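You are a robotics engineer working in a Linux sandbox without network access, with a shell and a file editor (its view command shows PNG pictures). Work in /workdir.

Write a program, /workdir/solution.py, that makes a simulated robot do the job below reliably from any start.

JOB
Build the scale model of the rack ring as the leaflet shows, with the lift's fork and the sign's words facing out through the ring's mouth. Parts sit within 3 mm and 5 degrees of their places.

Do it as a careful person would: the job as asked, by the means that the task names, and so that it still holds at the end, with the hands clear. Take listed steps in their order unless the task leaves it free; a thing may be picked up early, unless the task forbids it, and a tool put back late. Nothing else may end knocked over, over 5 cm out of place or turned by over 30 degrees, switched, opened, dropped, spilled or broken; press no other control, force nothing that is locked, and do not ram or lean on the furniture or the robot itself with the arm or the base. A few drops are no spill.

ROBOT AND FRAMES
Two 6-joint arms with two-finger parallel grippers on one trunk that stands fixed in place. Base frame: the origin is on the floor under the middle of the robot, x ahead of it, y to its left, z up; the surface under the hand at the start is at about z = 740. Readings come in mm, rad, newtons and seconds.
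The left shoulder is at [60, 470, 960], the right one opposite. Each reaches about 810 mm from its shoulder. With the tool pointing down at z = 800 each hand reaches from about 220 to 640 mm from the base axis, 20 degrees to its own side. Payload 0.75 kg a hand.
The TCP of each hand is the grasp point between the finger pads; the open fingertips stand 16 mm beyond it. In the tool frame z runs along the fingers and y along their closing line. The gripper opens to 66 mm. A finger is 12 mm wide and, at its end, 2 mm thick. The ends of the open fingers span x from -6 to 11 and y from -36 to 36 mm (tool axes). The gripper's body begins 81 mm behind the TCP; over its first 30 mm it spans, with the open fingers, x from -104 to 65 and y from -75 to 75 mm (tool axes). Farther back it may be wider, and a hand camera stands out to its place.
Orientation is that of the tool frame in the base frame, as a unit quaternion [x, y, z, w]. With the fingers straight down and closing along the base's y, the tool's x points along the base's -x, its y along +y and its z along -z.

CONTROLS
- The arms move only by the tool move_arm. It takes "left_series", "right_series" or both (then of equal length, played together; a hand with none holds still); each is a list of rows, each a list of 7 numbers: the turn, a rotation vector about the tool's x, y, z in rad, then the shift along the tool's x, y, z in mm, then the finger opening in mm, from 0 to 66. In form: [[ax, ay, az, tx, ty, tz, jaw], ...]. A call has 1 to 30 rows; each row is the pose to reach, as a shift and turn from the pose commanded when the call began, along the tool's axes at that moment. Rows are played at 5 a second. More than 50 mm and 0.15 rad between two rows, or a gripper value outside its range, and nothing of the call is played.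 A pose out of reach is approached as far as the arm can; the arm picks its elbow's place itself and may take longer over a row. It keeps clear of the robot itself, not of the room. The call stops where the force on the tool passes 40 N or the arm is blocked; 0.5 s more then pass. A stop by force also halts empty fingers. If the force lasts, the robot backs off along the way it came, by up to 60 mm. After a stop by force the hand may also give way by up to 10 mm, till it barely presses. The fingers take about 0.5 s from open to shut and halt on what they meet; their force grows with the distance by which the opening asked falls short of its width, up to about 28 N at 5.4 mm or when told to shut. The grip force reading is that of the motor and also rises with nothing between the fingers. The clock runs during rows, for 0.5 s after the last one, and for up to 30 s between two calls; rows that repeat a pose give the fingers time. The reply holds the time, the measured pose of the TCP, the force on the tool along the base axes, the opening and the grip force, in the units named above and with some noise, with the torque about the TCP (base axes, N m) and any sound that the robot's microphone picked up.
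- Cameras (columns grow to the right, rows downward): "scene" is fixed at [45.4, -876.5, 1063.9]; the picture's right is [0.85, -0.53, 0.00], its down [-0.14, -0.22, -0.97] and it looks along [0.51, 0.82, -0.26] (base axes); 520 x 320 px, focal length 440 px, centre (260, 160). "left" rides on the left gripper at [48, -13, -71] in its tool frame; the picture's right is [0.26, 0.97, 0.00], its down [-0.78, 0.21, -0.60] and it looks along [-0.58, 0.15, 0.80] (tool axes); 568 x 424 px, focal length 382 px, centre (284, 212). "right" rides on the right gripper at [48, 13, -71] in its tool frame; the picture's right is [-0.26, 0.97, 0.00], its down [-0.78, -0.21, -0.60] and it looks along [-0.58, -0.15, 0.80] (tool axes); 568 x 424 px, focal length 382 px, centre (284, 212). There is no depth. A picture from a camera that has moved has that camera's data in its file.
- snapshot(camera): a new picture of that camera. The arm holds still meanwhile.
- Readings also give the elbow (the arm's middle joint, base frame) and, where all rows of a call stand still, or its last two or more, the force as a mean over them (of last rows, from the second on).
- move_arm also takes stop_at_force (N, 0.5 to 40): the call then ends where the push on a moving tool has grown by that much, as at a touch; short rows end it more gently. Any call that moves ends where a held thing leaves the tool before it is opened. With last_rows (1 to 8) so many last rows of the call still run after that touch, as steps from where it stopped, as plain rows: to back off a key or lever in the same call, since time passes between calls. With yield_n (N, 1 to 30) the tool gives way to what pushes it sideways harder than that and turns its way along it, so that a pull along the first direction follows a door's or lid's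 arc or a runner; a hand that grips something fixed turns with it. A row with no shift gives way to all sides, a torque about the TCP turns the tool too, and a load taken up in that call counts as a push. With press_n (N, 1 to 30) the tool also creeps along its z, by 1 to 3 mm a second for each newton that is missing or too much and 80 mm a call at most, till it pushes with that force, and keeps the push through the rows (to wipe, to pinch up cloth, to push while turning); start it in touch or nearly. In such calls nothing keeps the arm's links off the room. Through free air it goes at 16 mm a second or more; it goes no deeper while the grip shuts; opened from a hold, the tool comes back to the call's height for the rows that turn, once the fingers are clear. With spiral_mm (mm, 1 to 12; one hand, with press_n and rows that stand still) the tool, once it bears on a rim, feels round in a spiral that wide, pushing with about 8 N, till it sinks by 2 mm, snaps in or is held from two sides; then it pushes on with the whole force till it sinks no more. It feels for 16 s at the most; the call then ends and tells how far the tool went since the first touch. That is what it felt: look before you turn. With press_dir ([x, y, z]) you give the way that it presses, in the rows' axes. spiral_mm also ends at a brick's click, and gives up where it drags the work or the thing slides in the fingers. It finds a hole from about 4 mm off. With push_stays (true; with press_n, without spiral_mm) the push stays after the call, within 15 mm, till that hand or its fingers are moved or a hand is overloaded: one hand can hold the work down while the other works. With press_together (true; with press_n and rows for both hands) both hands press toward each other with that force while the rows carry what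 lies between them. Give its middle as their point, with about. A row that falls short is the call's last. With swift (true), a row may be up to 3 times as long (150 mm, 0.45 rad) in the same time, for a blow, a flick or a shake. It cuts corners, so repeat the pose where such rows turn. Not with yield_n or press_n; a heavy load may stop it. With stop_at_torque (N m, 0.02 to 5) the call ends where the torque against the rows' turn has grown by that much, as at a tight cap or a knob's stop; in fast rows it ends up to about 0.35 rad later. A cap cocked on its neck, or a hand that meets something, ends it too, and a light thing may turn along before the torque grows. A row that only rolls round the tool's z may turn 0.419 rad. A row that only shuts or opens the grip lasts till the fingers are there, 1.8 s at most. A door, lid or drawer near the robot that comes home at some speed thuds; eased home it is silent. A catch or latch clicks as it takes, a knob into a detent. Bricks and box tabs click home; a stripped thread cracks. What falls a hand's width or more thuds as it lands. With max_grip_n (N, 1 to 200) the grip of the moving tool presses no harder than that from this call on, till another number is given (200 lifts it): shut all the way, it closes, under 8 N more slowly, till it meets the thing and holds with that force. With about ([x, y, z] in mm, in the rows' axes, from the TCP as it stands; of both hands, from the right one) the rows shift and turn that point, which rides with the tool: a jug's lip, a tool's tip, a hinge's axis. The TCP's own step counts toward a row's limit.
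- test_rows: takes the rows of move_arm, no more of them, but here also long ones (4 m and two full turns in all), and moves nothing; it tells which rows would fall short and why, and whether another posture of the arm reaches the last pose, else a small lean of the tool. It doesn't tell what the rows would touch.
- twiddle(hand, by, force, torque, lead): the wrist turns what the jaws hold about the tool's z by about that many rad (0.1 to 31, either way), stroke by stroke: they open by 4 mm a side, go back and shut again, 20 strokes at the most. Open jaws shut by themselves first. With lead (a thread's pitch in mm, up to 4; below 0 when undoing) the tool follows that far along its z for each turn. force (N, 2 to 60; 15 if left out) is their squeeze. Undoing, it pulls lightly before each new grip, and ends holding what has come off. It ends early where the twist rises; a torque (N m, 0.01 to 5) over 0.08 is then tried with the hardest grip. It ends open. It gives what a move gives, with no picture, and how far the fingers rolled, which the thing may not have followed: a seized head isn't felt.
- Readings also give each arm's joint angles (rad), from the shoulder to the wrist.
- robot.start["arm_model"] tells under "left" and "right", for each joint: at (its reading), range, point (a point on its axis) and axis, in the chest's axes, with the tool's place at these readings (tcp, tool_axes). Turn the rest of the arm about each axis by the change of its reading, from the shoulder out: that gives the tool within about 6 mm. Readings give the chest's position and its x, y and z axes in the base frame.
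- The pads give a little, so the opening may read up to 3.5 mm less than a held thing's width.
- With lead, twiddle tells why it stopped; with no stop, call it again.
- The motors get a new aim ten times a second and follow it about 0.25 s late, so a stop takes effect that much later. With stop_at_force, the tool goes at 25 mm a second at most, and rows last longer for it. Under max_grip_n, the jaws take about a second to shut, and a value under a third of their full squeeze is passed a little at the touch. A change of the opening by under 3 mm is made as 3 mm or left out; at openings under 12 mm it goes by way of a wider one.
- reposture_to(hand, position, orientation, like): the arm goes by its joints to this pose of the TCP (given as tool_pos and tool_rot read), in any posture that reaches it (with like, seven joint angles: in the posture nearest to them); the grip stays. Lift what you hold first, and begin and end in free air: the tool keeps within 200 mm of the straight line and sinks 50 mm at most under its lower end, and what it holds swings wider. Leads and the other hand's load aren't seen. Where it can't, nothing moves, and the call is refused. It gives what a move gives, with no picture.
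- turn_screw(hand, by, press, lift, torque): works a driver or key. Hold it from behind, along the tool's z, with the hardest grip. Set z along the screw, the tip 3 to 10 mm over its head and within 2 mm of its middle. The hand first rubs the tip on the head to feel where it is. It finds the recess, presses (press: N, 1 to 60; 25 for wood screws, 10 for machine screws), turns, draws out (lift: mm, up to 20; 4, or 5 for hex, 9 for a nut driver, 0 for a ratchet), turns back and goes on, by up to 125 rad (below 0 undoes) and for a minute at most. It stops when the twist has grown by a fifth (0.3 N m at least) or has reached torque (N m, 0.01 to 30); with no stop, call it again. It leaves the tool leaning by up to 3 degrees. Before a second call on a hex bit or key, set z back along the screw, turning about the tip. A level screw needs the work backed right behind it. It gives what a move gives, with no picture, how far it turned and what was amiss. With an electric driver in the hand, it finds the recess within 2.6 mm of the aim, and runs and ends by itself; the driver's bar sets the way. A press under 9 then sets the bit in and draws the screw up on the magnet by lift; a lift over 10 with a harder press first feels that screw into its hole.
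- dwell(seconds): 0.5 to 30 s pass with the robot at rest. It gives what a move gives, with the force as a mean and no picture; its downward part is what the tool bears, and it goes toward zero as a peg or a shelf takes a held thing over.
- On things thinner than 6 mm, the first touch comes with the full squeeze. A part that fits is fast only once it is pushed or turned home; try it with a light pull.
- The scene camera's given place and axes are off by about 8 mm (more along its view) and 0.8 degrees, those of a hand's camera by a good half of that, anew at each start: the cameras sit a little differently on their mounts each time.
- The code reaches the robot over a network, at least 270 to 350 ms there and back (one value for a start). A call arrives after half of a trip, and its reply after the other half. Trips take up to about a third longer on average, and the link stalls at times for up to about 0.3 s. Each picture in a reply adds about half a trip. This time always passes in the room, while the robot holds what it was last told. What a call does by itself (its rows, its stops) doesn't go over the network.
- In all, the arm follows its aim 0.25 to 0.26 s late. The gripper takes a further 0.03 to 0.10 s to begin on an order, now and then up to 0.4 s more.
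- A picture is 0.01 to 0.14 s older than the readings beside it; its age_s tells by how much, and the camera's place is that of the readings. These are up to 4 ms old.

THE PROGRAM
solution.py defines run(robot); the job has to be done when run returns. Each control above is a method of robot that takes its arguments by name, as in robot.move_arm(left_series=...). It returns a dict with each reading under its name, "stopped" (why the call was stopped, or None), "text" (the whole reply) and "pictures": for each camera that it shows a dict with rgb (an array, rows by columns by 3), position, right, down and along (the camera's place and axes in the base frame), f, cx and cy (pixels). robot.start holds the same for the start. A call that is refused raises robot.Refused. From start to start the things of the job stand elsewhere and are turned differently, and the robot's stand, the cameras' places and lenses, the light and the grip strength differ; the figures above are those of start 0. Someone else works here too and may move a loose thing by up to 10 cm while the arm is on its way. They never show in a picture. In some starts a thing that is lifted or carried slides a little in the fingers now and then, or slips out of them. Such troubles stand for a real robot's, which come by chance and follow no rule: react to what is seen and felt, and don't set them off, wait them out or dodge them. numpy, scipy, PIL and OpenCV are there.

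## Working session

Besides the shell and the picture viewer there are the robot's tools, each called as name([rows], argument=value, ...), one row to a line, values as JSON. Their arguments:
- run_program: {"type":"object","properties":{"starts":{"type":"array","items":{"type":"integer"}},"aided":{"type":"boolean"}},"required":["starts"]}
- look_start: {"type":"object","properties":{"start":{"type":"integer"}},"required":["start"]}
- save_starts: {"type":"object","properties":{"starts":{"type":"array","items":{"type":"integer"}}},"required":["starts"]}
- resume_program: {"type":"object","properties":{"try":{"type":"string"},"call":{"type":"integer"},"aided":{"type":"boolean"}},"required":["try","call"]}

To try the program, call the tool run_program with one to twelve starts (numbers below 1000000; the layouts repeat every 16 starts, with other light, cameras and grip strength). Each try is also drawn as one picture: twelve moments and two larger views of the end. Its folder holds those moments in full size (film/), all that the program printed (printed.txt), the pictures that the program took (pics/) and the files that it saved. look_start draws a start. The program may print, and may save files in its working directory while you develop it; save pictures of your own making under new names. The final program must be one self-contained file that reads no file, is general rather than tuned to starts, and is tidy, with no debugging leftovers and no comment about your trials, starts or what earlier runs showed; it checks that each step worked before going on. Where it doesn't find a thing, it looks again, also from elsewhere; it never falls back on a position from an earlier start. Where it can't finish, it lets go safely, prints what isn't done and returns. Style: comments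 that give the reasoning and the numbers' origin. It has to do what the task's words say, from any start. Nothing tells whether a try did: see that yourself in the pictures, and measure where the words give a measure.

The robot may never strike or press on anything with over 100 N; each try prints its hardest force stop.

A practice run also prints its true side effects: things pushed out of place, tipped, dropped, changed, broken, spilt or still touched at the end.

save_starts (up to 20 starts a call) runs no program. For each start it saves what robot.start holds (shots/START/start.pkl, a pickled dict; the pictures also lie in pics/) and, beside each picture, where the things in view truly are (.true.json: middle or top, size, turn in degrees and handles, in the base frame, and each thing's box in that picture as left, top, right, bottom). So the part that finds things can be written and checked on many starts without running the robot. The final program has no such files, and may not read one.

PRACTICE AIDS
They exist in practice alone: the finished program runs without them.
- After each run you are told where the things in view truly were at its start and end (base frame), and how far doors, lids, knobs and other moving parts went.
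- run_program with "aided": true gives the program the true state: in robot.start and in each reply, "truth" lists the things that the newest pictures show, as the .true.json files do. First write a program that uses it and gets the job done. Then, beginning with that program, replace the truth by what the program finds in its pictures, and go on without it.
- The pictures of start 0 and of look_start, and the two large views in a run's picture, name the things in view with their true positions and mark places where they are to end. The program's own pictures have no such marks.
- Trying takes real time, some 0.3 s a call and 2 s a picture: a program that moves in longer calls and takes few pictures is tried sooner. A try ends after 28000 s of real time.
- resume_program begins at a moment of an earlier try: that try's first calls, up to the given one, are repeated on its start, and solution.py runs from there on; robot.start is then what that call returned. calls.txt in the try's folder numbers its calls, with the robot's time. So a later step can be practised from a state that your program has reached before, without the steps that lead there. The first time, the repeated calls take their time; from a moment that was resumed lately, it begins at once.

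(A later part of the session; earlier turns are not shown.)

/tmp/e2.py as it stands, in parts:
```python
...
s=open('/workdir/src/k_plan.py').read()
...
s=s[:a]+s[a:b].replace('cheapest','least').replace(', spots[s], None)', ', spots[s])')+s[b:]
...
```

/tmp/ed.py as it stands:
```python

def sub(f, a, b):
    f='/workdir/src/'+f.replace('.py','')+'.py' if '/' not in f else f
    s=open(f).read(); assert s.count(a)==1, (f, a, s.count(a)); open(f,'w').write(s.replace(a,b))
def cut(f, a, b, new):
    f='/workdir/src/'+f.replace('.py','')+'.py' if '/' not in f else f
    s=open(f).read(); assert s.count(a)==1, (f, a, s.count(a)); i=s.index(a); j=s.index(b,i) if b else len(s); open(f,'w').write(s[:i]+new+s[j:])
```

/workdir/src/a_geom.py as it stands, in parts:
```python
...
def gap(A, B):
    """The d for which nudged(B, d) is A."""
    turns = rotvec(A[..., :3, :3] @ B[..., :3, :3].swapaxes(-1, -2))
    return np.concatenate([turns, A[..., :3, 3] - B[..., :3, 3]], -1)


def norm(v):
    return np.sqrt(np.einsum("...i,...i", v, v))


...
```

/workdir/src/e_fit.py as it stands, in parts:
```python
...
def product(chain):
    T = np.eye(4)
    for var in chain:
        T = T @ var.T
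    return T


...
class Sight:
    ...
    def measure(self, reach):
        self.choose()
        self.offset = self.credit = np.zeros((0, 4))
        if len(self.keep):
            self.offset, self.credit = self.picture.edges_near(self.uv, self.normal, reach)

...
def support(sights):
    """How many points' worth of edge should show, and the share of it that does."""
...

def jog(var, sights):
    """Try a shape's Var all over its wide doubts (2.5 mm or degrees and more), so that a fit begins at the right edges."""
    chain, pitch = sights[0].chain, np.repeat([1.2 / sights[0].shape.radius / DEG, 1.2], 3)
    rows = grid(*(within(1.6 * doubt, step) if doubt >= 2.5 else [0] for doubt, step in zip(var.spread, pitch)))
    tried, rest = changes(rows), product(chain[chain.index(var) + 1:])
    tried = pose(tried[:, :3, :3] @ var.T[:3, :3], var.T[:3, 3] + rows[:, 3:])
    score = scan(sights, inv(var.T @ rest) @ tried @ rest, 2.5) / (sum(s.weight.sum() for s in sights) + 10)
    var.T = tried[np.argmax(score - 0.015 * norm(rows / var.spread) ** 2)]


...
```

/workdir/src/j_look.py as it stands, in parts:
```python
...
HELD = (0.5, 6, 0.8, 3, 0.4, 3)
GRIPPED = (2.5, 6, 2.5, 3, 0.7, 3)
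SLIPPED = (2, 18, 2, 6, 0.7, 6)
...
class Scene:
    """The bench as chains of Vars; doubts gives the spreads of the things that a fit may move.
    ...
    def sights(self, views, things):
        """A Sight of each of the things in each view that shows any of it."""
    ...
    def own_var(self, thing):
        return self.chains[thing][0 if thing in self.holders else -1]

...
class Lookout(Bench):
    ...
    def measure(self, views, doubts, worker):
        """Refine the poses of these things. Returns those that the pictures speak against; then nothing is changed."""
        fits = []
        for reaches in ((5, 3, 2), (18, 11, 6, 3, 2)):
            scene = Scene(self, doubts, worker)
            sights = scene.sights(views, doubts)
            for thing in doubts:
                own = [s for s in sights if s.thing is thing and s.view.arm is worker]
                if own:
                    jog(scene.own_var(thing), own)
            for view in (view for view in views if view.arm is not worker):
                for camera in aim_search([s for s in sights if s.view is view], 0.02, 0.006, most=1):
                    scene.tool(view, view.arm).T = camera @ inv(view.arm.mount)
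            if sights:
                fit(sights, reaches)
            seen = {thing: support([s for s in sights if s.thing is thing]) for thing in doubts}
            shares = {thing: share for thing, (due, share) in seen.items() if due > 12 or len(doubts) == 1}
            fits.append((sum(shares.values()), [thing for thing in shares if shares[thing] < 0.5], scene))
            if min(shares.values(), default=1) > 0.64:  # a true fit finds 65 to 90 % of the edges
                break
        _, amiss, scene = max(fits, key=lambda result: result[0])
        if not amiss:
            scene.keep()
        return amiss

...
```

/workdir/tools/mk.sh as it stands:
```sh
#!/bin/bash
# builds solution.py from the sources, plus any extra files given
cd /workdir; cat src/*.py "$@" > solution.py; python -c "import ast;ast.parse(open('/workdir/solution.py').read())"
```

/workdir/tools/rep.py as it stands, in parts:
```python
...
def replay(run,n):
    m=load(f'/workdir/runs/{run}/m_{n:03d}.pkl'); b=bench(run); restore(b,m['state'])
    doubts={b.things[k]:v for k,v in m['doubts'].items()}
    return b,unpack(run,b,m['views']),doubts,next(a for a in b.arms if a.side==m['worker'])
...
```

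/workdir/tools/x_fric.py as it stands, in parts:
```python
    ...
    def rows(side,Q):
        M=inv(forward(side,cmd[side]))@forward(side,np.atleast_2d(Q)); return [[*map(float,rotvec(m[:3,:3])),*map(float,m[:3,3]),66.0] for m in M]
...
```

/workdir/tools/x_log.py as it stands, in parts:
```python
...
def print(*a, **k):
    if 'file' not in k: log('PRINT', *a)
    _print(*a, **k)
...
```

View /workdir/view/a.png

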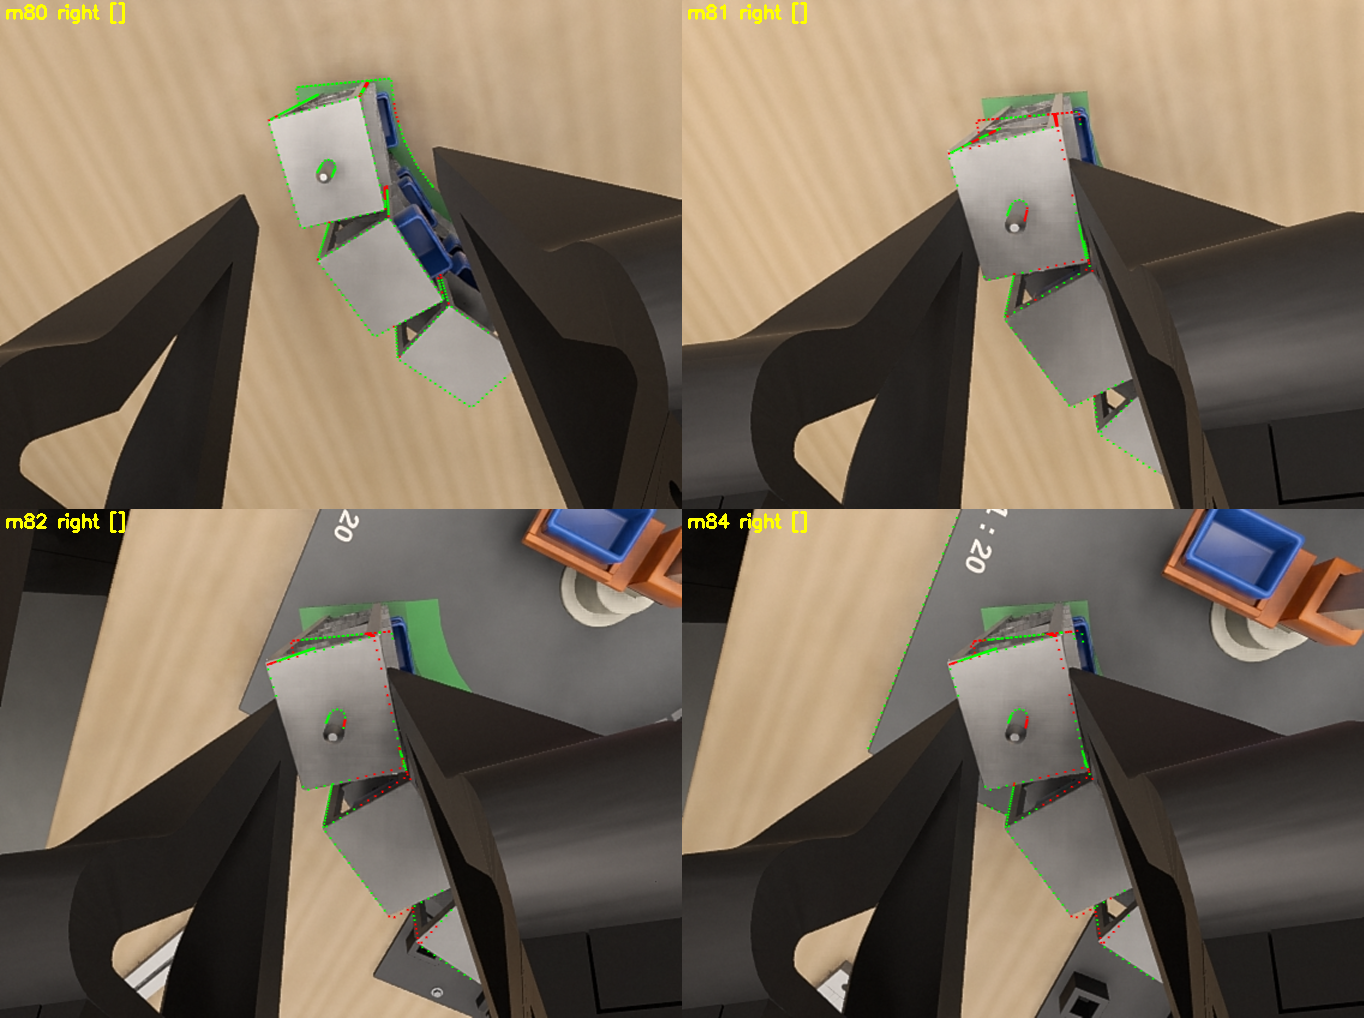

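```bash
cd /workdir && export OMP_NUM_THREADS=1 OPENBLAS_NUM_THREADS=1 && python - <<'EOF'
exec(open('/tmp/ed.py').read())
sub('j_look','GRIPPED = (2.5, 6, 2.5, 3, 0.7, 3)','GRIPPED = (2, 6, 2, 3, 0.7, 3)')
sub('e_fit','''def jog(var, sights):
    """Try a shape's Var all over its wide doubts (2.5 mm or degrees and more), so that a fit begins at the right edges."""''','''def jog(var, sights, rank):
    """Try a shape's Var all over its wide doubts (2.5 mm or degrees and more), so that a fit begins at the right edges.

    With a rank over 0, so many better peaks are passed over."""''')
sub('e_fit','''    var.T = tried[np.argmax(score - 0.015 * norm(rows / var.spread) ** 2)]
''','''    score -= 0.015 * norm(rows / var.spread) ** 2
    for _ in range(rank):
        score[np.abs((rows - rows[score.argmax()]) / pitch).max(1) < 2.5] = -np.inf
    var.T = tried[score.argmax()] if np.isfinite(score.max()) else var.T
''')
sub('j_look','''        for reaches in ((5, 3, 2), (18, 11, 6, 3, 2)):
''','''        for rank, reaches in itertools.product(range(3), ((5, 3, 2), (18, 11, 6, 3, 2))):
''')
sub('j_look','jog(scene.own_var(thing), own)','jog(scene.own_var(thing), own, rank)')
sub('j_look','''            fits.append((sum(shares.values()), [thing''','''            fits.append((sum(shares.values()) - 0.01 * len(fits), [thing''')
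sub('j_look','default=1) > 0.64:','default=1) > 0.68:')
EOF
cat > /tmp/t34.py <<'EOF'
exec(open('/workdir/tools/rep.py').read())
import time
def go(run,n,mod):
    b,views,doubts,w=replay(run,n); t=list(doubts)[-1]; old=t.T; doubts[t]=mod(t); t0=time.time()
    am=b.measure(views,doubts,w)
    ss=Scene(b,doubts,w).sights(views,doubts)
    return gap(t.T,old)*_U, [x.name for x in am], support([s for s in ss if s.thing is t]), round(time.time()-t0,1)
print(*go('026_start3',81,lambda t:GRIPPED))
for n in (82,83,86): print(*go('026_start3',n,lambda t:HELD))
print(*go('026_start3',81,lambda t:SLIPPED))
EOF
python /tmp/t34.py; tools/mk.sh tools/x_log.py
```

```text
[ 0.03 -0.17 -0.89 -3.04  0.57  0.21] [] (np.float64(153.37595038416273), np.float64(0.8206280042120456)) 0.7
[ 4.4   0.73 -0.86 -1.38  8.61  2.34] [] (np.float64(152.39446616311798), np.float64(0.8140047050928633)) 0.6
[ 1.09  1.   -0.43 -1.96  2.17  0.54] [] (np.float64(145.60816124074722), np.float64(0.6380865813819749)) 1.0
[ 1.52  1.17 -0.43 -2.21  3.    0.62] [] (np.float64(142.52329863500177), np.float64(0.5918152493332518)) 1.1
[ 4.11 -4.19  0.1   4.63  8.77 -1.42] [] (np.float64(145.99396516648255), np.float64(0.5893327053521727)) 2.1
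```

```bash
cd /workdir && ls && wc -l src/* solution.py && cat tools/mk.sh && ls runs | tail -8
```

```text
data
pics
runs
shots
solution.py
src
start0
tools
view
    97 src/a_geom.py
    94 src/b_kin.py
   134 src/c_shape.py
   191 src/d_parts.py
   313 src/e_fit.py
    59 src/f_find.py
   184 src/g_world.py
   194 src/h_arm.py
   145 src/i_bench.py
   368 src/j_look.py
   140 src/k_plan.py
   371 src/l_build.py
  2402 solution.py
  4692 total
#!/bin/bash
# builds solution.py from the sources, plus any extra files given
cd /workdir; cat src/*.py "$@" > solution.py; python -c "import ast;ast.parse(open('/workdir/solution.py').read())"
024_start4
025_start13
025_start4
026_start13
026_start3
026_start4
026_start6
027_start13
```

```bash
cd /workdir && cat src/l_build.py
```

```text
# ======================================================================================
# Taking parts and putting them in their places
# ======================================================================================

GRASP_GATE = (2, 2, 2, 1.2, 1.2)
# Where a part comes down on the rim time after time, its aim is shifted by so many gates' widths.
FEELING_ROUND = ((0, 0), (0, 0), (0, 0), (0, 1.5), (0, -1.5), (1.5, 0), (-1.5, 0), (0, 3), (0, -3))


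class Builder(Planner):
    def __init__(self, robot):
        super().__init__(robot)
        self.suspects = []  # built-in things that a look has put in doubt
        self.sign_read = False

    def make_room(self, arm, poses):
        """Park the other arm if it is near these tool poses."""
        other = self.other(arm)
        if clearance(arm.side, arm.solve(poses), OPEN, [], other=self.balls(other), table=False).min() < MARGIN:
            self.park(other)

    # ---- Taking

    def pick(self, move):
        part, arm, width = move.part, move.arm, move.width
        expected, seated = part.T, bool(part.base)

        def sighted(grasp):
            if self.measure([self.look(arm)], {part: released(part) if seated else standing(part)}, arm):
                self.lose(part)
            if part.T is None or span(part.T @ grasp, expected @ grasp) > 25:
                raise Trouble(f"the {part.name} isn't where it was")
            return part.T @ grasp

        start = part.T @ move.grasp @ shift(-BACK_OFF * Z)
        self.make_room(arm, np.r_[way_down(part, part.T, seated) @ move.grasp, [start]])
        self.travel(arm, arm.solve(start), width + SPARE)
        try:
            arm.glide(shift(5 * Z) @ sighted(move.grasp) @ shift(-24 * Z), 10)
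            for grasp, width in part.ways_to_close(move.grasp, move.width):
                aim = shift(PINCH), sighted(grasp) @ shift(PINCH), GRASP_GATE
                arm.poise(*aim)
                if not arm.home_in(*aim, 0):
                    raise Trouble(f"the fingers didn't get round the {part.name}")
                arm.grip([width + 6, width, width - 6, 0, 0])
                if max(width - 4.5, 0.7) < arm.width < width + 4:  # the pads give by up to 3.5 mm
                    break
                arm.grip([width, move.width + SPARE, move.width + SPARE])
            else:
                raise Trouble(f"the fingers didn't close on the {part.name}")
        except Trouble:
            self.let_go(arm, width)
            raise
        hold = inv(arm.tool()) @ part.T
        arm.hold = shift(-Y * (hold @ grasp)[1, 3]) @ hold  # the fingers have centred it
        arm.load, arm.span, part.base = part, width, None
        for T in way_down(part, arm.tool() @ arm.hold, seated)[-2::-1]:
            arm.glide(T @ inv(arm.hold), 9)
        self.inspect(arm, [arm], {}, GRIPPED)

    def inspect(self, arm, cameras, doubts, hold=HELD):
        """See how the load lies in the fingers now, and where these other things are."""
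        part = arm.load
        for doubt in (hold, SLIPPED):
            views = [self.look(camera) for camera in cameras]
            if arm.width < 0.7:
                raise Trouble(f"the {part.name} has slipped out of the hand")
            amiss = self.measure(views, {**doubts, part: doubt}, arm)
            if not amiss:
                return
        self.suspects = [thing for thing in amiss if thing is not part]
        raise Trouble("not as expected: " + ", ".join(thing.name for thing in amiss))

    def let_go(self, arm, width):
        arm.load = None
        if arm.jaw < width:
            arm.grip([max(width - 3, 3), width + 3, width + SPARE, width + SPARE])
        arm.glide(arm.tool() @ shift(-BACK_OFF * Z), 12)

    # ---- Putting

    def seats(self, part):
        """A part's seat as the partner of each of its two tips gives it, standing as it truly does."""
        return [self.filled[name].T @ inv(seat_of(name)) @ seat_of(part.place) for name in (STEPS[part.place] * 2)[:2]]

    def target(self, part, height=0.0):
        """The upright pose, so far above its seat, in which a part's two tips are in line with its partners."""
        depth, up = min(height, part.sink), self.board.T[:3, 2]
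        tips = np.array([carry(seat, tip + depth * Z) for seat, tip in zip(self.seats(part), part.tips)]) + (height - depth) * Z
        across = unit(np.cross(up, tips[1] - tips[0]))
        R = np.c_[np.cross(across, up), across, up]
        return pose(R, tips.mean(0) - R @ part.tips.mean(0))

    def partners(self, part):
        return [self.filled[name] for name in STEPS[part.place] if name != "board"]

    def post_observer(self, arm, poses, doubts):
        """Bring the other hand's camera to where it will best show the held part against its partner."""
        part, observer = arm.load, self.other(arm)
        way = arm.solve(np.r_[poses @ inv(arm.hold), [poses[-1] @ inv(arm.hold) @ shift(-BACK_OFF * Z)]])
        for distance in ((140, 300), (300, 450)):
            Q = self.viewpoints(observer, carry(poses[-2], part.tips.mean(0)), distance, (10, 60), self.balls(arm, way), most=30)
            errors = []
            for q in Q:
                views = [View(self.arms, a, a.lens) for a in (arm, observer)]
                for view in views:
                    view.reads = {arm: arm.reading_at(way[-3]), observer: observer.reading_at(q)}
                errors.append(self.foreseen_error(part, views, {**doubts, part: GRIPPED}))
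            if self.look_from(observer, Q, 12 * np.array(errors)):
                return [observer]
        return []

    def foreseen_error(self, part, views, doubts):
        """How far (mm) such views would leave the part's tips in doubt against its partner."""
        scene = Scene(self, doubts)
        sights = scene.sights(views, doubts)
        index = free_vars(sights)
        H = block_diag(*(var.info for var in index))
        for s in sights:
            J, w = s.equations(index, 1.0, 0.6)
            H += J.T @ (w[:, None] * J)
        chain = scene.chain(part, views[0])
        tips, axes = np.repeat(carry(product(chain), part.tips), 3, 0), np.tile(np.diag([1, 1, 0.5]), (2, 1))
        L = leverage(chain, tips, axes, index) - leverage(scene.chains[self.filled[STEPS[part.place][0]]], tips, axes, index)
        return np.sqrt(np.trace(L @ np.linalg.solve(H, L.T)) / 2)

    def lower(self, arm, target):
        """Feel the load down its line, target(height), till it bears. Returns the height at which it does."""
        part, owed, wound = arm.load, 0.0, np.zeros(2)

        def standing_at():
            tips = carry(part.T, part.tips.mean(0))
            above = tips[2] - carry(target(0), part.tips.mean(0))[2]
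            return above, (carry(target(above), part.tips.mean(0)) - tips)[:2]

        height, miss = standing_at()
        for _ in range(40):
            # Its partner guides it, so a small miss is one of the estimate, and one that lasts isn't fought.
            step, aside = np.clip(height, 2, 5), unit(miss) * max(norm(miss) - 0.5, 0) * (norm(wound) < 4)
            arm.slide([*aside, -step])
            before, (height, miss) = (height, miss), standing_at()
            wound += aside - before[1] + miss
            owed = 0 if before[0] - height > max(0.5 * step, 0.7) else owed + step - before[0] + height
            if owed > (TOUCH if height < 2.5 else 2 * TOUCH) or height < -4:
                break
        return height

    def set_down(self, move):
        part, arm, spot = move.part, move.arm, move.spot
        if spot is None:
            raise Trouble("there is nowhere to set a part down")
        poses = way_down(part, spot, False)
        self.make_room(arm, poses @ inv(arm.hold))
        self.travel(arm, arm.solve(poses[0] @ inv(arm.hold)))
        self.inspect(arm, [arm], {self.board: SURVEYED})
        arm.glide(shift(8 * Z) @ spot @ inv(arm.hold), 10)
        self.lower(arm, lambda height: shift(height * Z) @ spot)
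        part.floor, part.T = spot[2, 3], flat(*part.T[:2, 3], spot[2, 3], yaw_of(part.T))
        self.let_go(arm, arm.span)

    def insert(self, arm, alike):
        part = arm.load
        arm.hold = arm.hold @ alike
        partners = self.partners(part)
        doubts = {self.board: SURVEYED, **{partner: partner.slop for partner in partners}}
        poses = way_down(part, self.board.T @ seat_of(part.place), True)
        self.make_room(arm, poses @ inv(arm.hold))
        self.travel(arm, arm.solve(poses[0] @ inv(arm.hold)))
        self.inspect(arm, [arm], {self.board: SURVEYED})
        cameras = self.post_observer(arm, poses, doubts) + [arm]
        inspect = functools.partial(self.inspect, arm, cameras, doubts)
        inspect()
        try:
            self.mate(arm, inspect)
        except Trouble:
            if arm.width > 0.7:
                arm.glide(shift(Z * (poses[0, 2, 3] - part.T[2, 3])) @ arm.tool(), 6)
            raise
        self.filled[part.place], part.base = part, partners[0] if len(partners) == 1 else self.board
        part.move_to(part.T)
        self.suspects = partners + [part]
        self.let_go(arm, arm.span)
        if not self.verdict(self.suspects, [self.look(camera) for camera in cameras]):
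            self.suspects = []

    def mate(self, arm, inspect):
        """Line the load up over its partners by sight, and feel it home."""
        part, target = arm.load, functools.partial(self.target, arm.load)
        middle = shift(part.tips.mean(0))
        for offset in part.entry[1:]:
            arm.glide(target(offset[2]) @ shift(*offset[:2], 0) @ inv(arm.hold), 8)
        inspect()
        for aside in FEELING_ROUND:
            def aim():
                return arm.hold @ middle, target(part.sink) @ middle @ shift(*(aside * part.gate[3:]), 0), part.gate

            for _ in range(2):
                arm.poise(*aim())
                inspect()
                if np.abs(arm.misses(*aim())[1][:3]).max() < 1.3:
                    break
            if part.name == "bin":  # pressing on the tray would tip the mast, so it is let go just above its floor
                if arm.home_in(*aim(), 0) or arm.misses(*aim())[2] < 1:
                    return
            elif arm.home_in(*aim(), 2.5) and self.lower(arm, target) < 2.5:
                return
        raise Trouble(f"the {part.name} wouldn't go in")

    # ---- Checking

    def sits(self, part):
        """Whether a part is home on its partners. One that has caught on something stands 4 mm or more too high."""
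        seats = self.seats(part)
        misses = np.array([carry(inv(seat) @ part.T, tip) - tip for seat, tip in zip(seats, part.tips)])
        return misses[:, 2].max() < 2 and norm(misses).max() < 3 and norm(gap(part.T, seats[0])[:3]) < 4.5 * DEG

    def verdict(self, things, views):
        """Those of the built-in things that these views don't show in their places."""
        parts = [thing for thing in things if thing is not self.board]
        doubts = {self.board: SURVEYED, **{part: released(part) for part in parts}}
        return self.measure(views, doubts, views[-1].arm) or [part for part in parts if not self.sits(part)]

    def review(self, things):
        """Look at built-in things from new sides. Those that are wrong every time are taken off the books."""
        wrong, middle = [self.board, *things], np.mean([carry(thing.T, thing.shape.centre) for thing in things], 0)
        for _ in range(3):
            views = [view for arm in self.arms if not arm.load for view in self.peek(arm, middle, (150, 280), (25, 70))]
            wrong = [thing for thing in self.verdict(things, views) if thing in wrong] if views else wrong
            if not wrong:
                return
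        parts = [part for part in wrong if part is not self.board]
        if not parts:
            self.lose(self.board)
        for part in parts[::-1]:
            if not any(part.place in STEPS.get(place, ()) for place in self.filled):
                print(f"The {part.name} isn't in its place.")
                del self.filled[part.place]

    def lose(self, thing):
        """Forget a thing's pose, and that of all that it carries. It may have been moved by 10 cm."""
        was, height = carry(thing.T, thing.shape.centre), thing.shape.corners[:, 2].max() + DECK
        thing.T = thing.base = None
        for other in self.known():
            if other.base and other.base.T is None:
                other.T, height = None, 150
        self.lost[thing] = was, keep_out(circle(100 + thing.shape.radius, 12) + was[:2], height)
        self.sign_read &= thing.name != "sign"

    def find_lost(self):
        """Search round the last known spot of each lost thing, and then ever farther."""
        for thing, (was, _) in list(self.lost.items()):
            views = []
            for reach in (130, 170, 300, 1000):
                area = np.clip(was[[0, 0, 1, 1]] + reach * np.array([-1, 1, -1, 1]), *np.reshape(TABLE_AREA, (2, 2)).repeat(2, 0).T)
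                self.sweep(views, area, 2 if reach < 200 else 4)
                self.find_in_holder(views)
                for floor in (TABLE, TABLE + DECK):
                    if thing.T is None:
                        thing.floor = floor
                        self.search([thing], views, area + thing.shape.radius * np.array([-1, 1, -1, 1]))
                if thing.T is not None:
                    del self.lost[thing]
                    break
            else:
                raise GiveUp(f"the {thing.name} wasn't found")
        for thing in self.things.values():
            if thing.base:
                thing.T = thing.base.T @ thing.seat

    # ---- The job

    def choose(self, place):
        """The next move for a place; the plain sections are alike, so it takes the one that is easiest to bring."""
        parts = [part for part in self.things.values() if isinstance(part, Part)]
        if not any(part.place == place for part in parts):
            name = "plain" if place in ("right", "back", "left") else place
            moves = []
            for part in [part for part in parts if part.place is None and part.name.startswith(name)]:
                part.place = place
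                moves.append(self.plan(part))
                part.place = None
            cheapest(moves).part.place = place
        part = next(part for part in parts if part.place == place)
        move = self.plan(part)
        if move.cost == np.inf and not self.holder_of(part):
            move = cheapest(self.clearing(part))
        if move.cost == np.inf:
            raise Trouble(f"no grasp brings the {part.name} to its place")
        return move

    def advance(self, place):
        """Make one move toward filling a place."""
        self.empty_hands(but=place)
        if place == "sign" and not self.sign_read:
            self.read_sign()
            self.sign_read = True
        move = self.choose(place)
        if not self.holder_of(move.part):
            self.pick(move)
            move = self.plan(move.part) if move.part.place == place else move
        if move.spot is not None:
            self.set_down(move)
        elif np.isfinite(move.cost):
            self.insert(move.arm, move.alike)

    def empty_hands(self, but="none"):
        for part in [arm.load for arm in self.arms if arm.load and arm.load.place != but]:
            self.set_down(self.aside(part, self.spots(part)))

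    def take_stock(self):
        """Make sure of whatever has been lost or is in doubt."""
        for arm in self.arms:
            if arm.load and arm.width < 0.7:
                self.lose(arm.load)
                arm.load = None
        self.find_lost()
        if self.suspects:
            self.review(self.suspects)
            self.suspects = []
            self.find_lost()

    def approve(self):
        """Go over the finished model once more, as later work may have disturbed earlier work."""
        for places in (("mast", "fork", "bin"), ("right", "back", "left"), ("red", "green", "tie beam", "sign")):
            self.review([self.filled[place] for place in places])
        if "sign" in self.filled and not self.read_sign():
            del self.filled["sign"]

    def missing(self):
        return [place for place in STEPS if place not in self.filled]

    def build(self):
        tries, troubles = collections.Counter(), 0
        while True:
            tries[len(self.missing())] += 1
            if max(tries.values()) > 14:
                raise GiveUp("it took too many tries")
            try:
                self.take_stock()
                if troubles % 4 == 3:  # the hold may be what is wrong
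                    self.empty_hands()
                if self.missing():
                    self.advance(self.missing()[0])
                else:
                    self.approve()
                    if not self.missing():
                        return
                troubles = 0
            except (Trouble, self.robot.Refused) as trouble:
                print(f"Trouble: {trouble}.")
                troubles += 1

    def retire(self):
        """Set down whatever is still held, and take the hands away."""
        for step in [self.empty_hands] * 3 + [functools.partial(self.park, arm) for arm in self.arms * 2]:
            try:
                step()
            except (Trouble, self.robot.Refused) as trouble:
                print(f"Trouble: {trouble}.")


def run(robot):
    builder = Builder(robot)
    try:
        builder.survey()
        builder.build()
        print("The model is built.")
    except (Trouble, GiveUp, robot.Refused) as reason:
        print(f"Gave up: {reason}. Not done: {', '.join(builder.missing()) or 'the last check'}.")
    builder.retire()
```

```bash
cd /workdir && cat src/h_arm.py && cat tools/x_log.py
```

```text
# ======================================================================================
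# Driving a soft arm
# ======================================================================================

class Trouble(Exception):
    """A step that didn't work out."""


class GiveUp(Exception):
    """The job can't be finished."""


OPEN = 66.0
# Measured from readings against commands, per joint: the sag (rad per N m of weight), the lag that
# friction usually leaves (rad) and the most that it leaves in free air.
SAG = np.array([0, 2.7, 2.7, 9, 9, 0]) / 1000
USUAL_LAG = np.array([5.5, 11.5, 7.5, 3, 3.5, 4.5]) / 1000
MOST_LAG = np.array([13, 21, 17, 14, 16, 24]) / 1000
BAND = np.array([5, 10, 6.5, 1.8, 1.8, 3]) / 1000  # the lag at which a joint follows a slow command
TOUCH = 4.5  # mm of commanded descent without progress that show contact; the arm gives about 1 mm per N
LEVER = 280.0  # mm that one rad of turn counts for, so that both row limits are met alike


def span(A, B):
    """How far apart tool poses are, in mm of shift or its worth in turn."""
    cosine = ((A[..., :3, :3] * B[..., :3, :3]).sum((-1, -2)) - 1) / 2
    return np.maximum(norm(A[..., :3, 3] - B[..., :3, 3]), LEVER * np.arccos(cosine.clip(-1, 1)))


def timed(side, Q, pace):
    """One posture per row along Q, at most pace mm apart, starting and ending gently."""
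    T = forward(side, Q)
    steps = np.maximum(span(T[1:], T[:-1]), LEVER * np.abs(np.diff(Q, axis=0)).max(1) * 0.7) + 1e-6
    done = np.cumsum(steps) - steps / 2
    speed = np.minimum(pace, np.sqrt(2 * 14 * np.minimum(done, steps.sum() - done)))  # 14 mm per row squared
    clock = np.r_[0, np.cumsum(steps / speed)]
    ticks = np.linspace(0, clock[-1], int(np.ceil(clock[-1])) + 1)[1:]
    return np.stack([np.interp(ticks, clock, q) for q in Q.T], 1)


class Arm:
    """Postures are true ones: the readings, corrected by the joints' offsets and the tilt of the arm's foot."""

    def __init__(self, robot, side):
        self.robot, self.side = robot, side
        self.offset, self.tilt, self.bias = np.zeros(6), np.zeros(2), np.zeros(6)
        self.load = self.hold = self.span = None  # the held Part, its pose in the tool's frame, and its width
        self.jaw, self.aim = OPEN, None  # as commanded
        self.trail = np.zeros(6)  # where each joint stands in its band of friction
        self.note(robot.start)
        self.lens = Picture(robot.start["pictures"][side])  # stands in for pictures yet to be taken
        self.mount = self.given_mount = inv(self.tool()) @ self.lens.given

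    def note(self, reply):
        self.read, self.width = joints_read(self.side, reply), reply[self.side + "_width"]
        if self.load:
            self.load.T = self.tool() @ self.hold

    def stance(self):
        return shift(SHOULDER[self.side]) @ turn([*self.tilt, 0]) @ shift(-SHOULDER[self.side])

    def tool(self, read=None):
        return self.stance() @ forward(self.side, (self.read if read is None else read) + self.offset)

    def posture(self):
        return inverse(self.side, self.tool())

    def reading_at(self, Q):
        return inverse(self.side, inv(self.stance()) @ forward(self.side, Q)) - self.offset

    def solve(self, T):
        Q = inverse(self.side, T)
        if np.min(slack(Q)) < -0.06:
            raise Trouble("the pose is out of reach")
        return Q

    def sag(self, q):
        return SAG * gravity(self.side, q) + self.bias

    def rest(self):
        """Put the command where the arm is. Rows are relative to it, and no reading tells it."""
        aim = self.read - self.sag(self.read)
        T = forward(self.side, aim)
        self.note(self.robot.reposture_to(hand=self.side, position=T[:3, 3], like=np.insert(aim, 2, 0),
                                          orientation=Rotation.from_matrix(T[:3, :3]).as_quat()))
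        self.aim = aim

    def send(self, aims, jaws):
        """Play commanded postures as rows."""
        rows = [(self.aim, self.jaw)]
        for aim, jaw in zip(aims, np.broadcast_to(jaws, len(aims))):
            last = rows[-1][0]
            parts = 1 + int(span(forward(self.side, aim), forward(self.side, last)) / 41)
            rows += [(last + (aim - last) * (k + 1) / parts, float(jaw)) for k in range(parts)]
        for batch in (rows[k:k + 30] for k in range(1, len(rows), 30)):
            moves = inv(forward(self.side, self.aim)) @ forward(self.side, np.array([aim for aim, _ in batch]))
            series = [[*rotvec(M[:3, :3]), *M[:3, 3], jaw] for M, (_, jaw) in zip(moves, batch)]
            reply = self.robot.move_arm(**{self.side + "_series": np.array(series)})
            self.aim, self.jaw = batch[-1]
            self.note(reply)
            if reply["stopped"] or "as far as the arm can" in reply["text"]:
                self.rest()
                raise Trouble(f"the {self.side} arm was stopped: {reply['stopped'] or 'out of reach'}")

    def lag(self):
        """How far each joint stands from where its command would put it without friction."""
        return self.read - self.aim - self.sag(self.read)

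    def play(self, Q, jaw=None):
        """Run through postures. Each joint's command leads it by its sag and by its friction's lag."""
        lag = self.lag().clip(-MOST_LAG, MOST_LAG) * [1, 1, 1, 0, 0, 0]
        aims, start, anchor, way = [], self.read, self.read, np.zeros(6)
        for q in self.reading_at(Q):
            moves = np.abs(q - anchor) > 5e-4
            way, anchor = np.where(moves, np.sign(q - anchor), way), np.where(moves, q, anchor)
            lag = np.where(moves, -way * USUAL_LAG, lag)
            aims.append(q - self.sag(q) - lag)
        self.send(aims, self.jaw if jaw is None else jaw)
        # Long moves show how far the middle of the friction band is from the sag as reckoned.
        self.bias += 0.15 * (self.lag() + way * USUAL_LAG).clip(-0.01, 0.01) * (np.abs(self.read - start) > 0.03)
        self.trail = self.lag().clip(-BAND, BAND)

    def line(self, T, start=None):
        """Postures along the straight way to a tool pose."""
        start = self.tool() if start is None else start
        d = gap(T, start)
        return self.solve(np.array([nudged(start, d * u) for u in np.linspace(0, 1, 3 + int(span(T, start) / 4))]))

    def glide(self, T, pace):
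        """Straight to a tool pose; friction leaves it 1 to 3 mm off."""
        self.play(timed(self.side, self.line(T), pace))

    def slide(self, by):
        """Shift the command without turning it, and note where that leaves each joint in its band."""
        aim, read = self.aim, self.read
        self.send([inverse(self.side, shift(by) @ forward(self.side, aim))], self.jaw)
        asked, moved = self.aim - aim, self.read - read
        dragged = np.sign(asked) * moved > 6e-4
        self.trail = np.where(dragged, -np.sign(asked) * BAND, (self.trail + moved - asked).clip(-BAND, BAND))

    def creep(self, point, by):
        """Move a point of the tool by a few mm.

        A turn of the command reaches the motors in jumps of about 0.01 rad, which jolt the wrist, so the command is
        only shifted. A joint follows once it trails at the edge of its band; the shift is sought that allows for that."""
        J, per_mm = jacobian(self.side, self.posture(), point)[3:], np.linalg.inv(jacobian(self.side, self.aim))[:, 3:]
        best, care = np.zeros(3), np.array([1, 1, 0.4])
        for size in (9, 3, 0.8):
            tried = best + size * grid(*[within(1, 0.2)] * 3)
            trails = self.trail - tried @ per_mm.T
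            held = trails.clip(-BAND, BAND)
            doubt = 0.1 * norm((held - self.trail) * norm(J.T * care))  # crossing a band is never exact
            best = tried[np.argmin(np.hypot(norm(((held - trails) @ J.T - by) * care), doubt))]
        self.slide(best)

    def misses(self, frame, goal, gate):
        """How a frame that rides on the tool stands to a goal: the gap, the gap in gates, and the height over it.

        gate: how far off it should pass at most, as three turns (degrees) and two shifts, in level axes with the goal's yaw."""
        miss = gap(goal, self.tool() @ frame)
        return miss, (miss.reshape(2, 3) @ rot(Z * yaw_of(goal))).ravel()[:5] / gate / [DEG, DEG, DEG, 1, 1], -miss[5]

    def poise(self, frame, goal, gate):
        """Stop 8 mm over the goal, coming from above, as joints that keep their direction follow best.

        Friction leaves the turns a little different each time, so it is repeated till they are within the gate."""
        for _ in range(5):
            self.glide(shift(16 * Z) @ goal @ inv(frame), 10)
            self.glide(shift(10 * Z) @ goal @ inv(frame), 4)
            self.slide(-2 * Z)
            if np.abs(self.misses(frame, goal, gate)[1][:3]).max() < 1:
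                break

    def home_in(self, frame, goal, gate, depth):
        """Steer a poised frame down through its goal, and so many mm on. False if something stops it."""
        (miss, off, height), owed = self.misses(frame, goal, gate), 0.0
        for step in range(30):
            if height < 0.5 - depth:
                return True
            waits = norm(off[3:]) > 1 and height > 0.5 and step < 16
            sink = np.clip(height - 3.5, 0.2, 1.5) if waits else np.clip(height + depth, 1.0, 2.0)
            self.creep(frame[:3, 3], np.r_[miss[3:5] * (height > -0.5), -sink])
            before, (miss, off, height) = height, self.misses(frame, goal, gate)
            owed = 0.0 if before - height > 0.4 * sink else owed + sink - before + height
            if owed > TOUCH + 1.5:
                break
        return False

    def grip(self, jaws):
        """Work the fingers through these openings, with every joint's command mid-band so that nothing springs."""
        jaws = np.r_[self.jaw, np.clip(jaws, 0, OPEN)]
        self.send([self.read - self.sag(self.read)] * len(jaws), jaws)




# ---- development harness (not part of the final program)
import pickle, time, traceback
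np.set_printoptions(precision=2, suppress=True, linewidth=220)
_LOG = []; _CTX = dict(clock=0, calls=0, snaps=0, n=0, truth=[], force=0, text='')
_U = np.r_[[1 / DEG] * 3, 1, 1, 1]
def log(*a):
    with open('log.txt', 'a') as f: print(f"[{_CTX['calls']} {_CTX['clock']:.0f}s]", *a, file=f)
def state_of(b):
    return dict(things={n: (t.T, t.seat, t.place, t.floor, t.base and t.base.name) for n, t in b.things.items()},
                arms={a.side: {k: (v.name if k == 'load' and v else v) for k, v in vars(a).items() if k not in ('robot', 'lens')} for a in b.arms},
                filled={k: v.name for k, v in b.filled.items()}, table_top=getattr(b, 'table_top', None), unseen=len(b.unseen))
def restore(b, st):
    for n, (T, seat, place, floor, *base) in st['things'].items():
        t = b.things[n]; t.T, t.seat, t.floor = T, seat, floor
        t.base = (base[0] and b.things[base[0]]) if base else b.board if seat is not None else None
        if isinstance(t, Part): t.place = place
    for a in b.arms:
        vars(a).update(st['arms'][a.side]); a.load = a.load and b.things[a.load]
    b.filled = {k: b.things[v] for k, v in st['filled'].items()}; b.table_top = st['table_top']
    if not st['unseen']: b.unseen = []
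class Tap:
    def __init__(self, robot): self.r, self.start, self.Refused = robot, robot.start, robot.Refused
    def __getattr__(self, name):
        def call(**k):
            r = getattr(self.r, name)(**k)
            _CTX['calls'] += 1; _CTX['clock'] = r.get('clock', _CTX['clock']); _CTX['reply'] = r
            if name == 'snapshot': _CTX['snaps'] += 1; _CTX['truth'] = r.get('truth', [])
            if r.get('stopped'): log('STOPPED', name, r['text'][:600])
            else:
                extra = [l for l in r['text'].split('\n') if any(w in l.lower() for w in ('sound', 'thud', 'click', 'heard', 'crack'))]
                if extra: log('HEARD', extra)
            return r
        return call
def wrap(cls, name, before=None, after=None):
    f = getattr(cls, name)
    def g(self, *a, **k):
        c = before(self, *a, **k) if before else None
        r = f(self, *a, **k)
        if after: after(self, r, c, *a, **k)
        return r
    setattr(cls, name, g)
def _look(self, view, c, arm): view.index = _CTX['snaps']
wrap(Lookout, 'look', after=_look)
def pack(views): return [(v.arm.side, v.index, {a.side: r for a, r in v.reads.items()}, {a.side: w for a, w in v.widths.items()}) for v in views]
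def _m0(self, views, doubts, worker, *a, **k):
    _CTX['n'] += 1
    pickle.dump(dict(state=state_of(self), views=pack(views), doubts={t.name: d for t, d in doubts.items()}, worker=worker.side, truth=_CTX['truth']), open(f"m_{_CTX['n']:03d}.pkl", 'wb'))
    return {t: t.T for t in doubts}
def _m1(self, amiss, old, views, doubts, worker, *a, **k):
    sc = Scene(self, doubts, worker); ss = sc.sights(views, doubts); out = []
    for t in doubts:
        sup = ' '.join('%d/%.2f' % support([s for s in ss if s.thing is t and s.view is v]) for v in views)
        out.append(f"{t.name[:8]} {sup} {gap(t.T, old[t]) * _U if t.T is not None and old[t] is not None else None}")
    log(f"m{_CTX['n']}", 'AMISS ' + str([t.name for t in amiss]) if amiss else '', ' | '.join(out))
wrap(Lookout, 'measure', _m0, _m1)
def _s0(self, by): return self.tool()
def _s1(self, r, T, by):
    d = gap(self.tool(), T) * _U
    log('    creep' if _CTX.get('in') else '   slide', np.array(by), '->', d[3:], 'F', _CTX['reply'][self.side + '_contact_force'], offs(self, *_CTX['aim']) if _CTX.get('aim') else 'z %.1f' % (self.load.T[2, 3] if self.load else self.tool()[2, 3]))
wrap(Arm, 'slide', _s0, _s1)
def _c0(self, *a): _CTX['in'] = True
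def _c1(self, r, c, *a): _CTX['in'] = False; _CTX['creeps'] = _CTX.get('creeps', 0) + 1
wrap(Arm, 'creep', _c0, _c1)
def offs(self, frame, goal):
    m = gap(self.tool() @ frame, goal) * _U; R = rot(-Z * yaw_of(goal)); return np.r_[R @ m[:3], R @ m[3:]]
def _h0(self, frame, goal, *a): _CTX['creeps'] = 0; _CTX['aim'] = frame, goal
def _h1(self, r, c, frame, goal, gate, depth):
    _CTX['aim'] = None; log('  home_in depth', depth, r, 'creeps', _CTX['creeps'], 'off', offs(self, frame, goal))
wrap(Arm, 'home_in', _h0, _h1)
wrap(Arm, 'poise', after=lambda self, r, c, frame, goal, gate: log('  poised', offs(self, frame, goal)))
wrap(Arm, 'glide', after=lambda self, r, c, T, pace, **k: log('  glide miss', gap(self.tool(), T) * _U))
wrap(Arm, 'grip', _s0 and (lambda self, j: self.tool()), lambda self, r, T, j: log('  grip', np.array(j), 'width', self.width, 'force', _CTX['reply'][self.side + '_finger_force'], 'moved', gap(self.tool(), T) * _U))
wrap(Bench, 'travel', after=lambda self, r, c, arm, goal, *a, **k: log('  travel', arm.side, 'to', arm.tool()[:3, 3], 'miss', gap(arm.tool(), forward(arm.side, goal)) * _U, 'width', arm.width))
wrap(Builder, 'pick', lambda self, m: log('PICK', m.part.name, m.arm.side, 'cost %.1f' % m.cost, 'lean %.0f' % np.degrees(np.arccos(-m.grasp[2, 2])), 'at', m.part.T[:3, 3], 'spot', None if m.spot is None else m.spot[:3, 3]))
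wrap(Builder, 'lower', after=lambda self, h, c, *a, **k: log('  lowered to', h))
wrap(Builder, 'insert', lambda self, arm, *a: log('INSERT', arm.load.name, arm.load.place))
wrap(Builder, 'set_down', lambda self, m: log('SET DOWN', m.part and m.part.name, None if m.spot is None else m.spot[:3, 3]))
wrap(Builder, 'sits', after=lambda self, r, c, p: log('SITS', p.name, r, gap(inv(self.board.T) @ p.T, seat_of(p.place)) * _U))
def _f0(self, place):
    log('======== ADVANCE', place); pickle.dump(state_of(self), open(f"cp_{_CTX['calls']}_{place.replace(' ', '')}.pkl", 'wb'))
wrap(Builder, 'advance', _f0)
def _sv(self, r, c):
    for t in self.things.values(): t.T is None or log('  found', t.name, t.T[:3, 3], '%.0f' % (yaw_of(t.T) / DEG))
wrap(Lookout, 'survey', after=_sv)
_SENT = []
wrap(Arm, 'send', lambda self, *a: self.trail.copy(), lambda self, r, c, aims, jaws: _SENT.append((_CTX['calls'], self.side, 'creep' if _CTX.get('in') else len(aims), self.aim, self.read, self.bias.copy(), c, self.load and self.load.name)))
wrap(Lookout, 'look', after=lambda self, r, c, arm: _SENT.extend((_CTX['calls'], a.side, 'look', a.aim, a.read, a.bias.copy(), a.trail, a.load and a.load.name) for a in self.arms))
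wrap(Lookout, 'read_sign', after=lambda self, r, c: log('READ SIGN', r, '%.0f' % (yaw_of(self.things['sign'].T) / DEG)))
_print = print
def print(*a, **k):
    if 'file' not in k: log('PRINT', *a)
    _print(*a, **k)
_run = run
RESUME = None
def run(robot):
    t0 = time.time()
    pickle.dump({k: v for k, v in robot.start.items()}, open('start.pkl', 'wb'))
    try:
        if RESUME:
            st = pickle.load(open(RESUME, 'rb')); start = robot.start
            tap = Tap(robot); tap.start = pickle.load(open(RESUME.rsplit('/', 1)[0] + '/start.pkl', 'rb'))
            pickle.dump(tap.start, open('start.pkl', 'wb'))
            Lookout.survey = lambda self: restore(self, st)
            _run(tap)
        else:
            _run(Tap(robot))
    except Exception:
        log(traceback.format_exc()); _print('CRASH', traceback.format_exc().strip().split('\n')[-1])
    pickle.dump(_SENT, open('sent.pkl', 'wb'))
    log('END real %.0f s' % (time.time() - t0), _CTX['snaps'], 'pictures')
```

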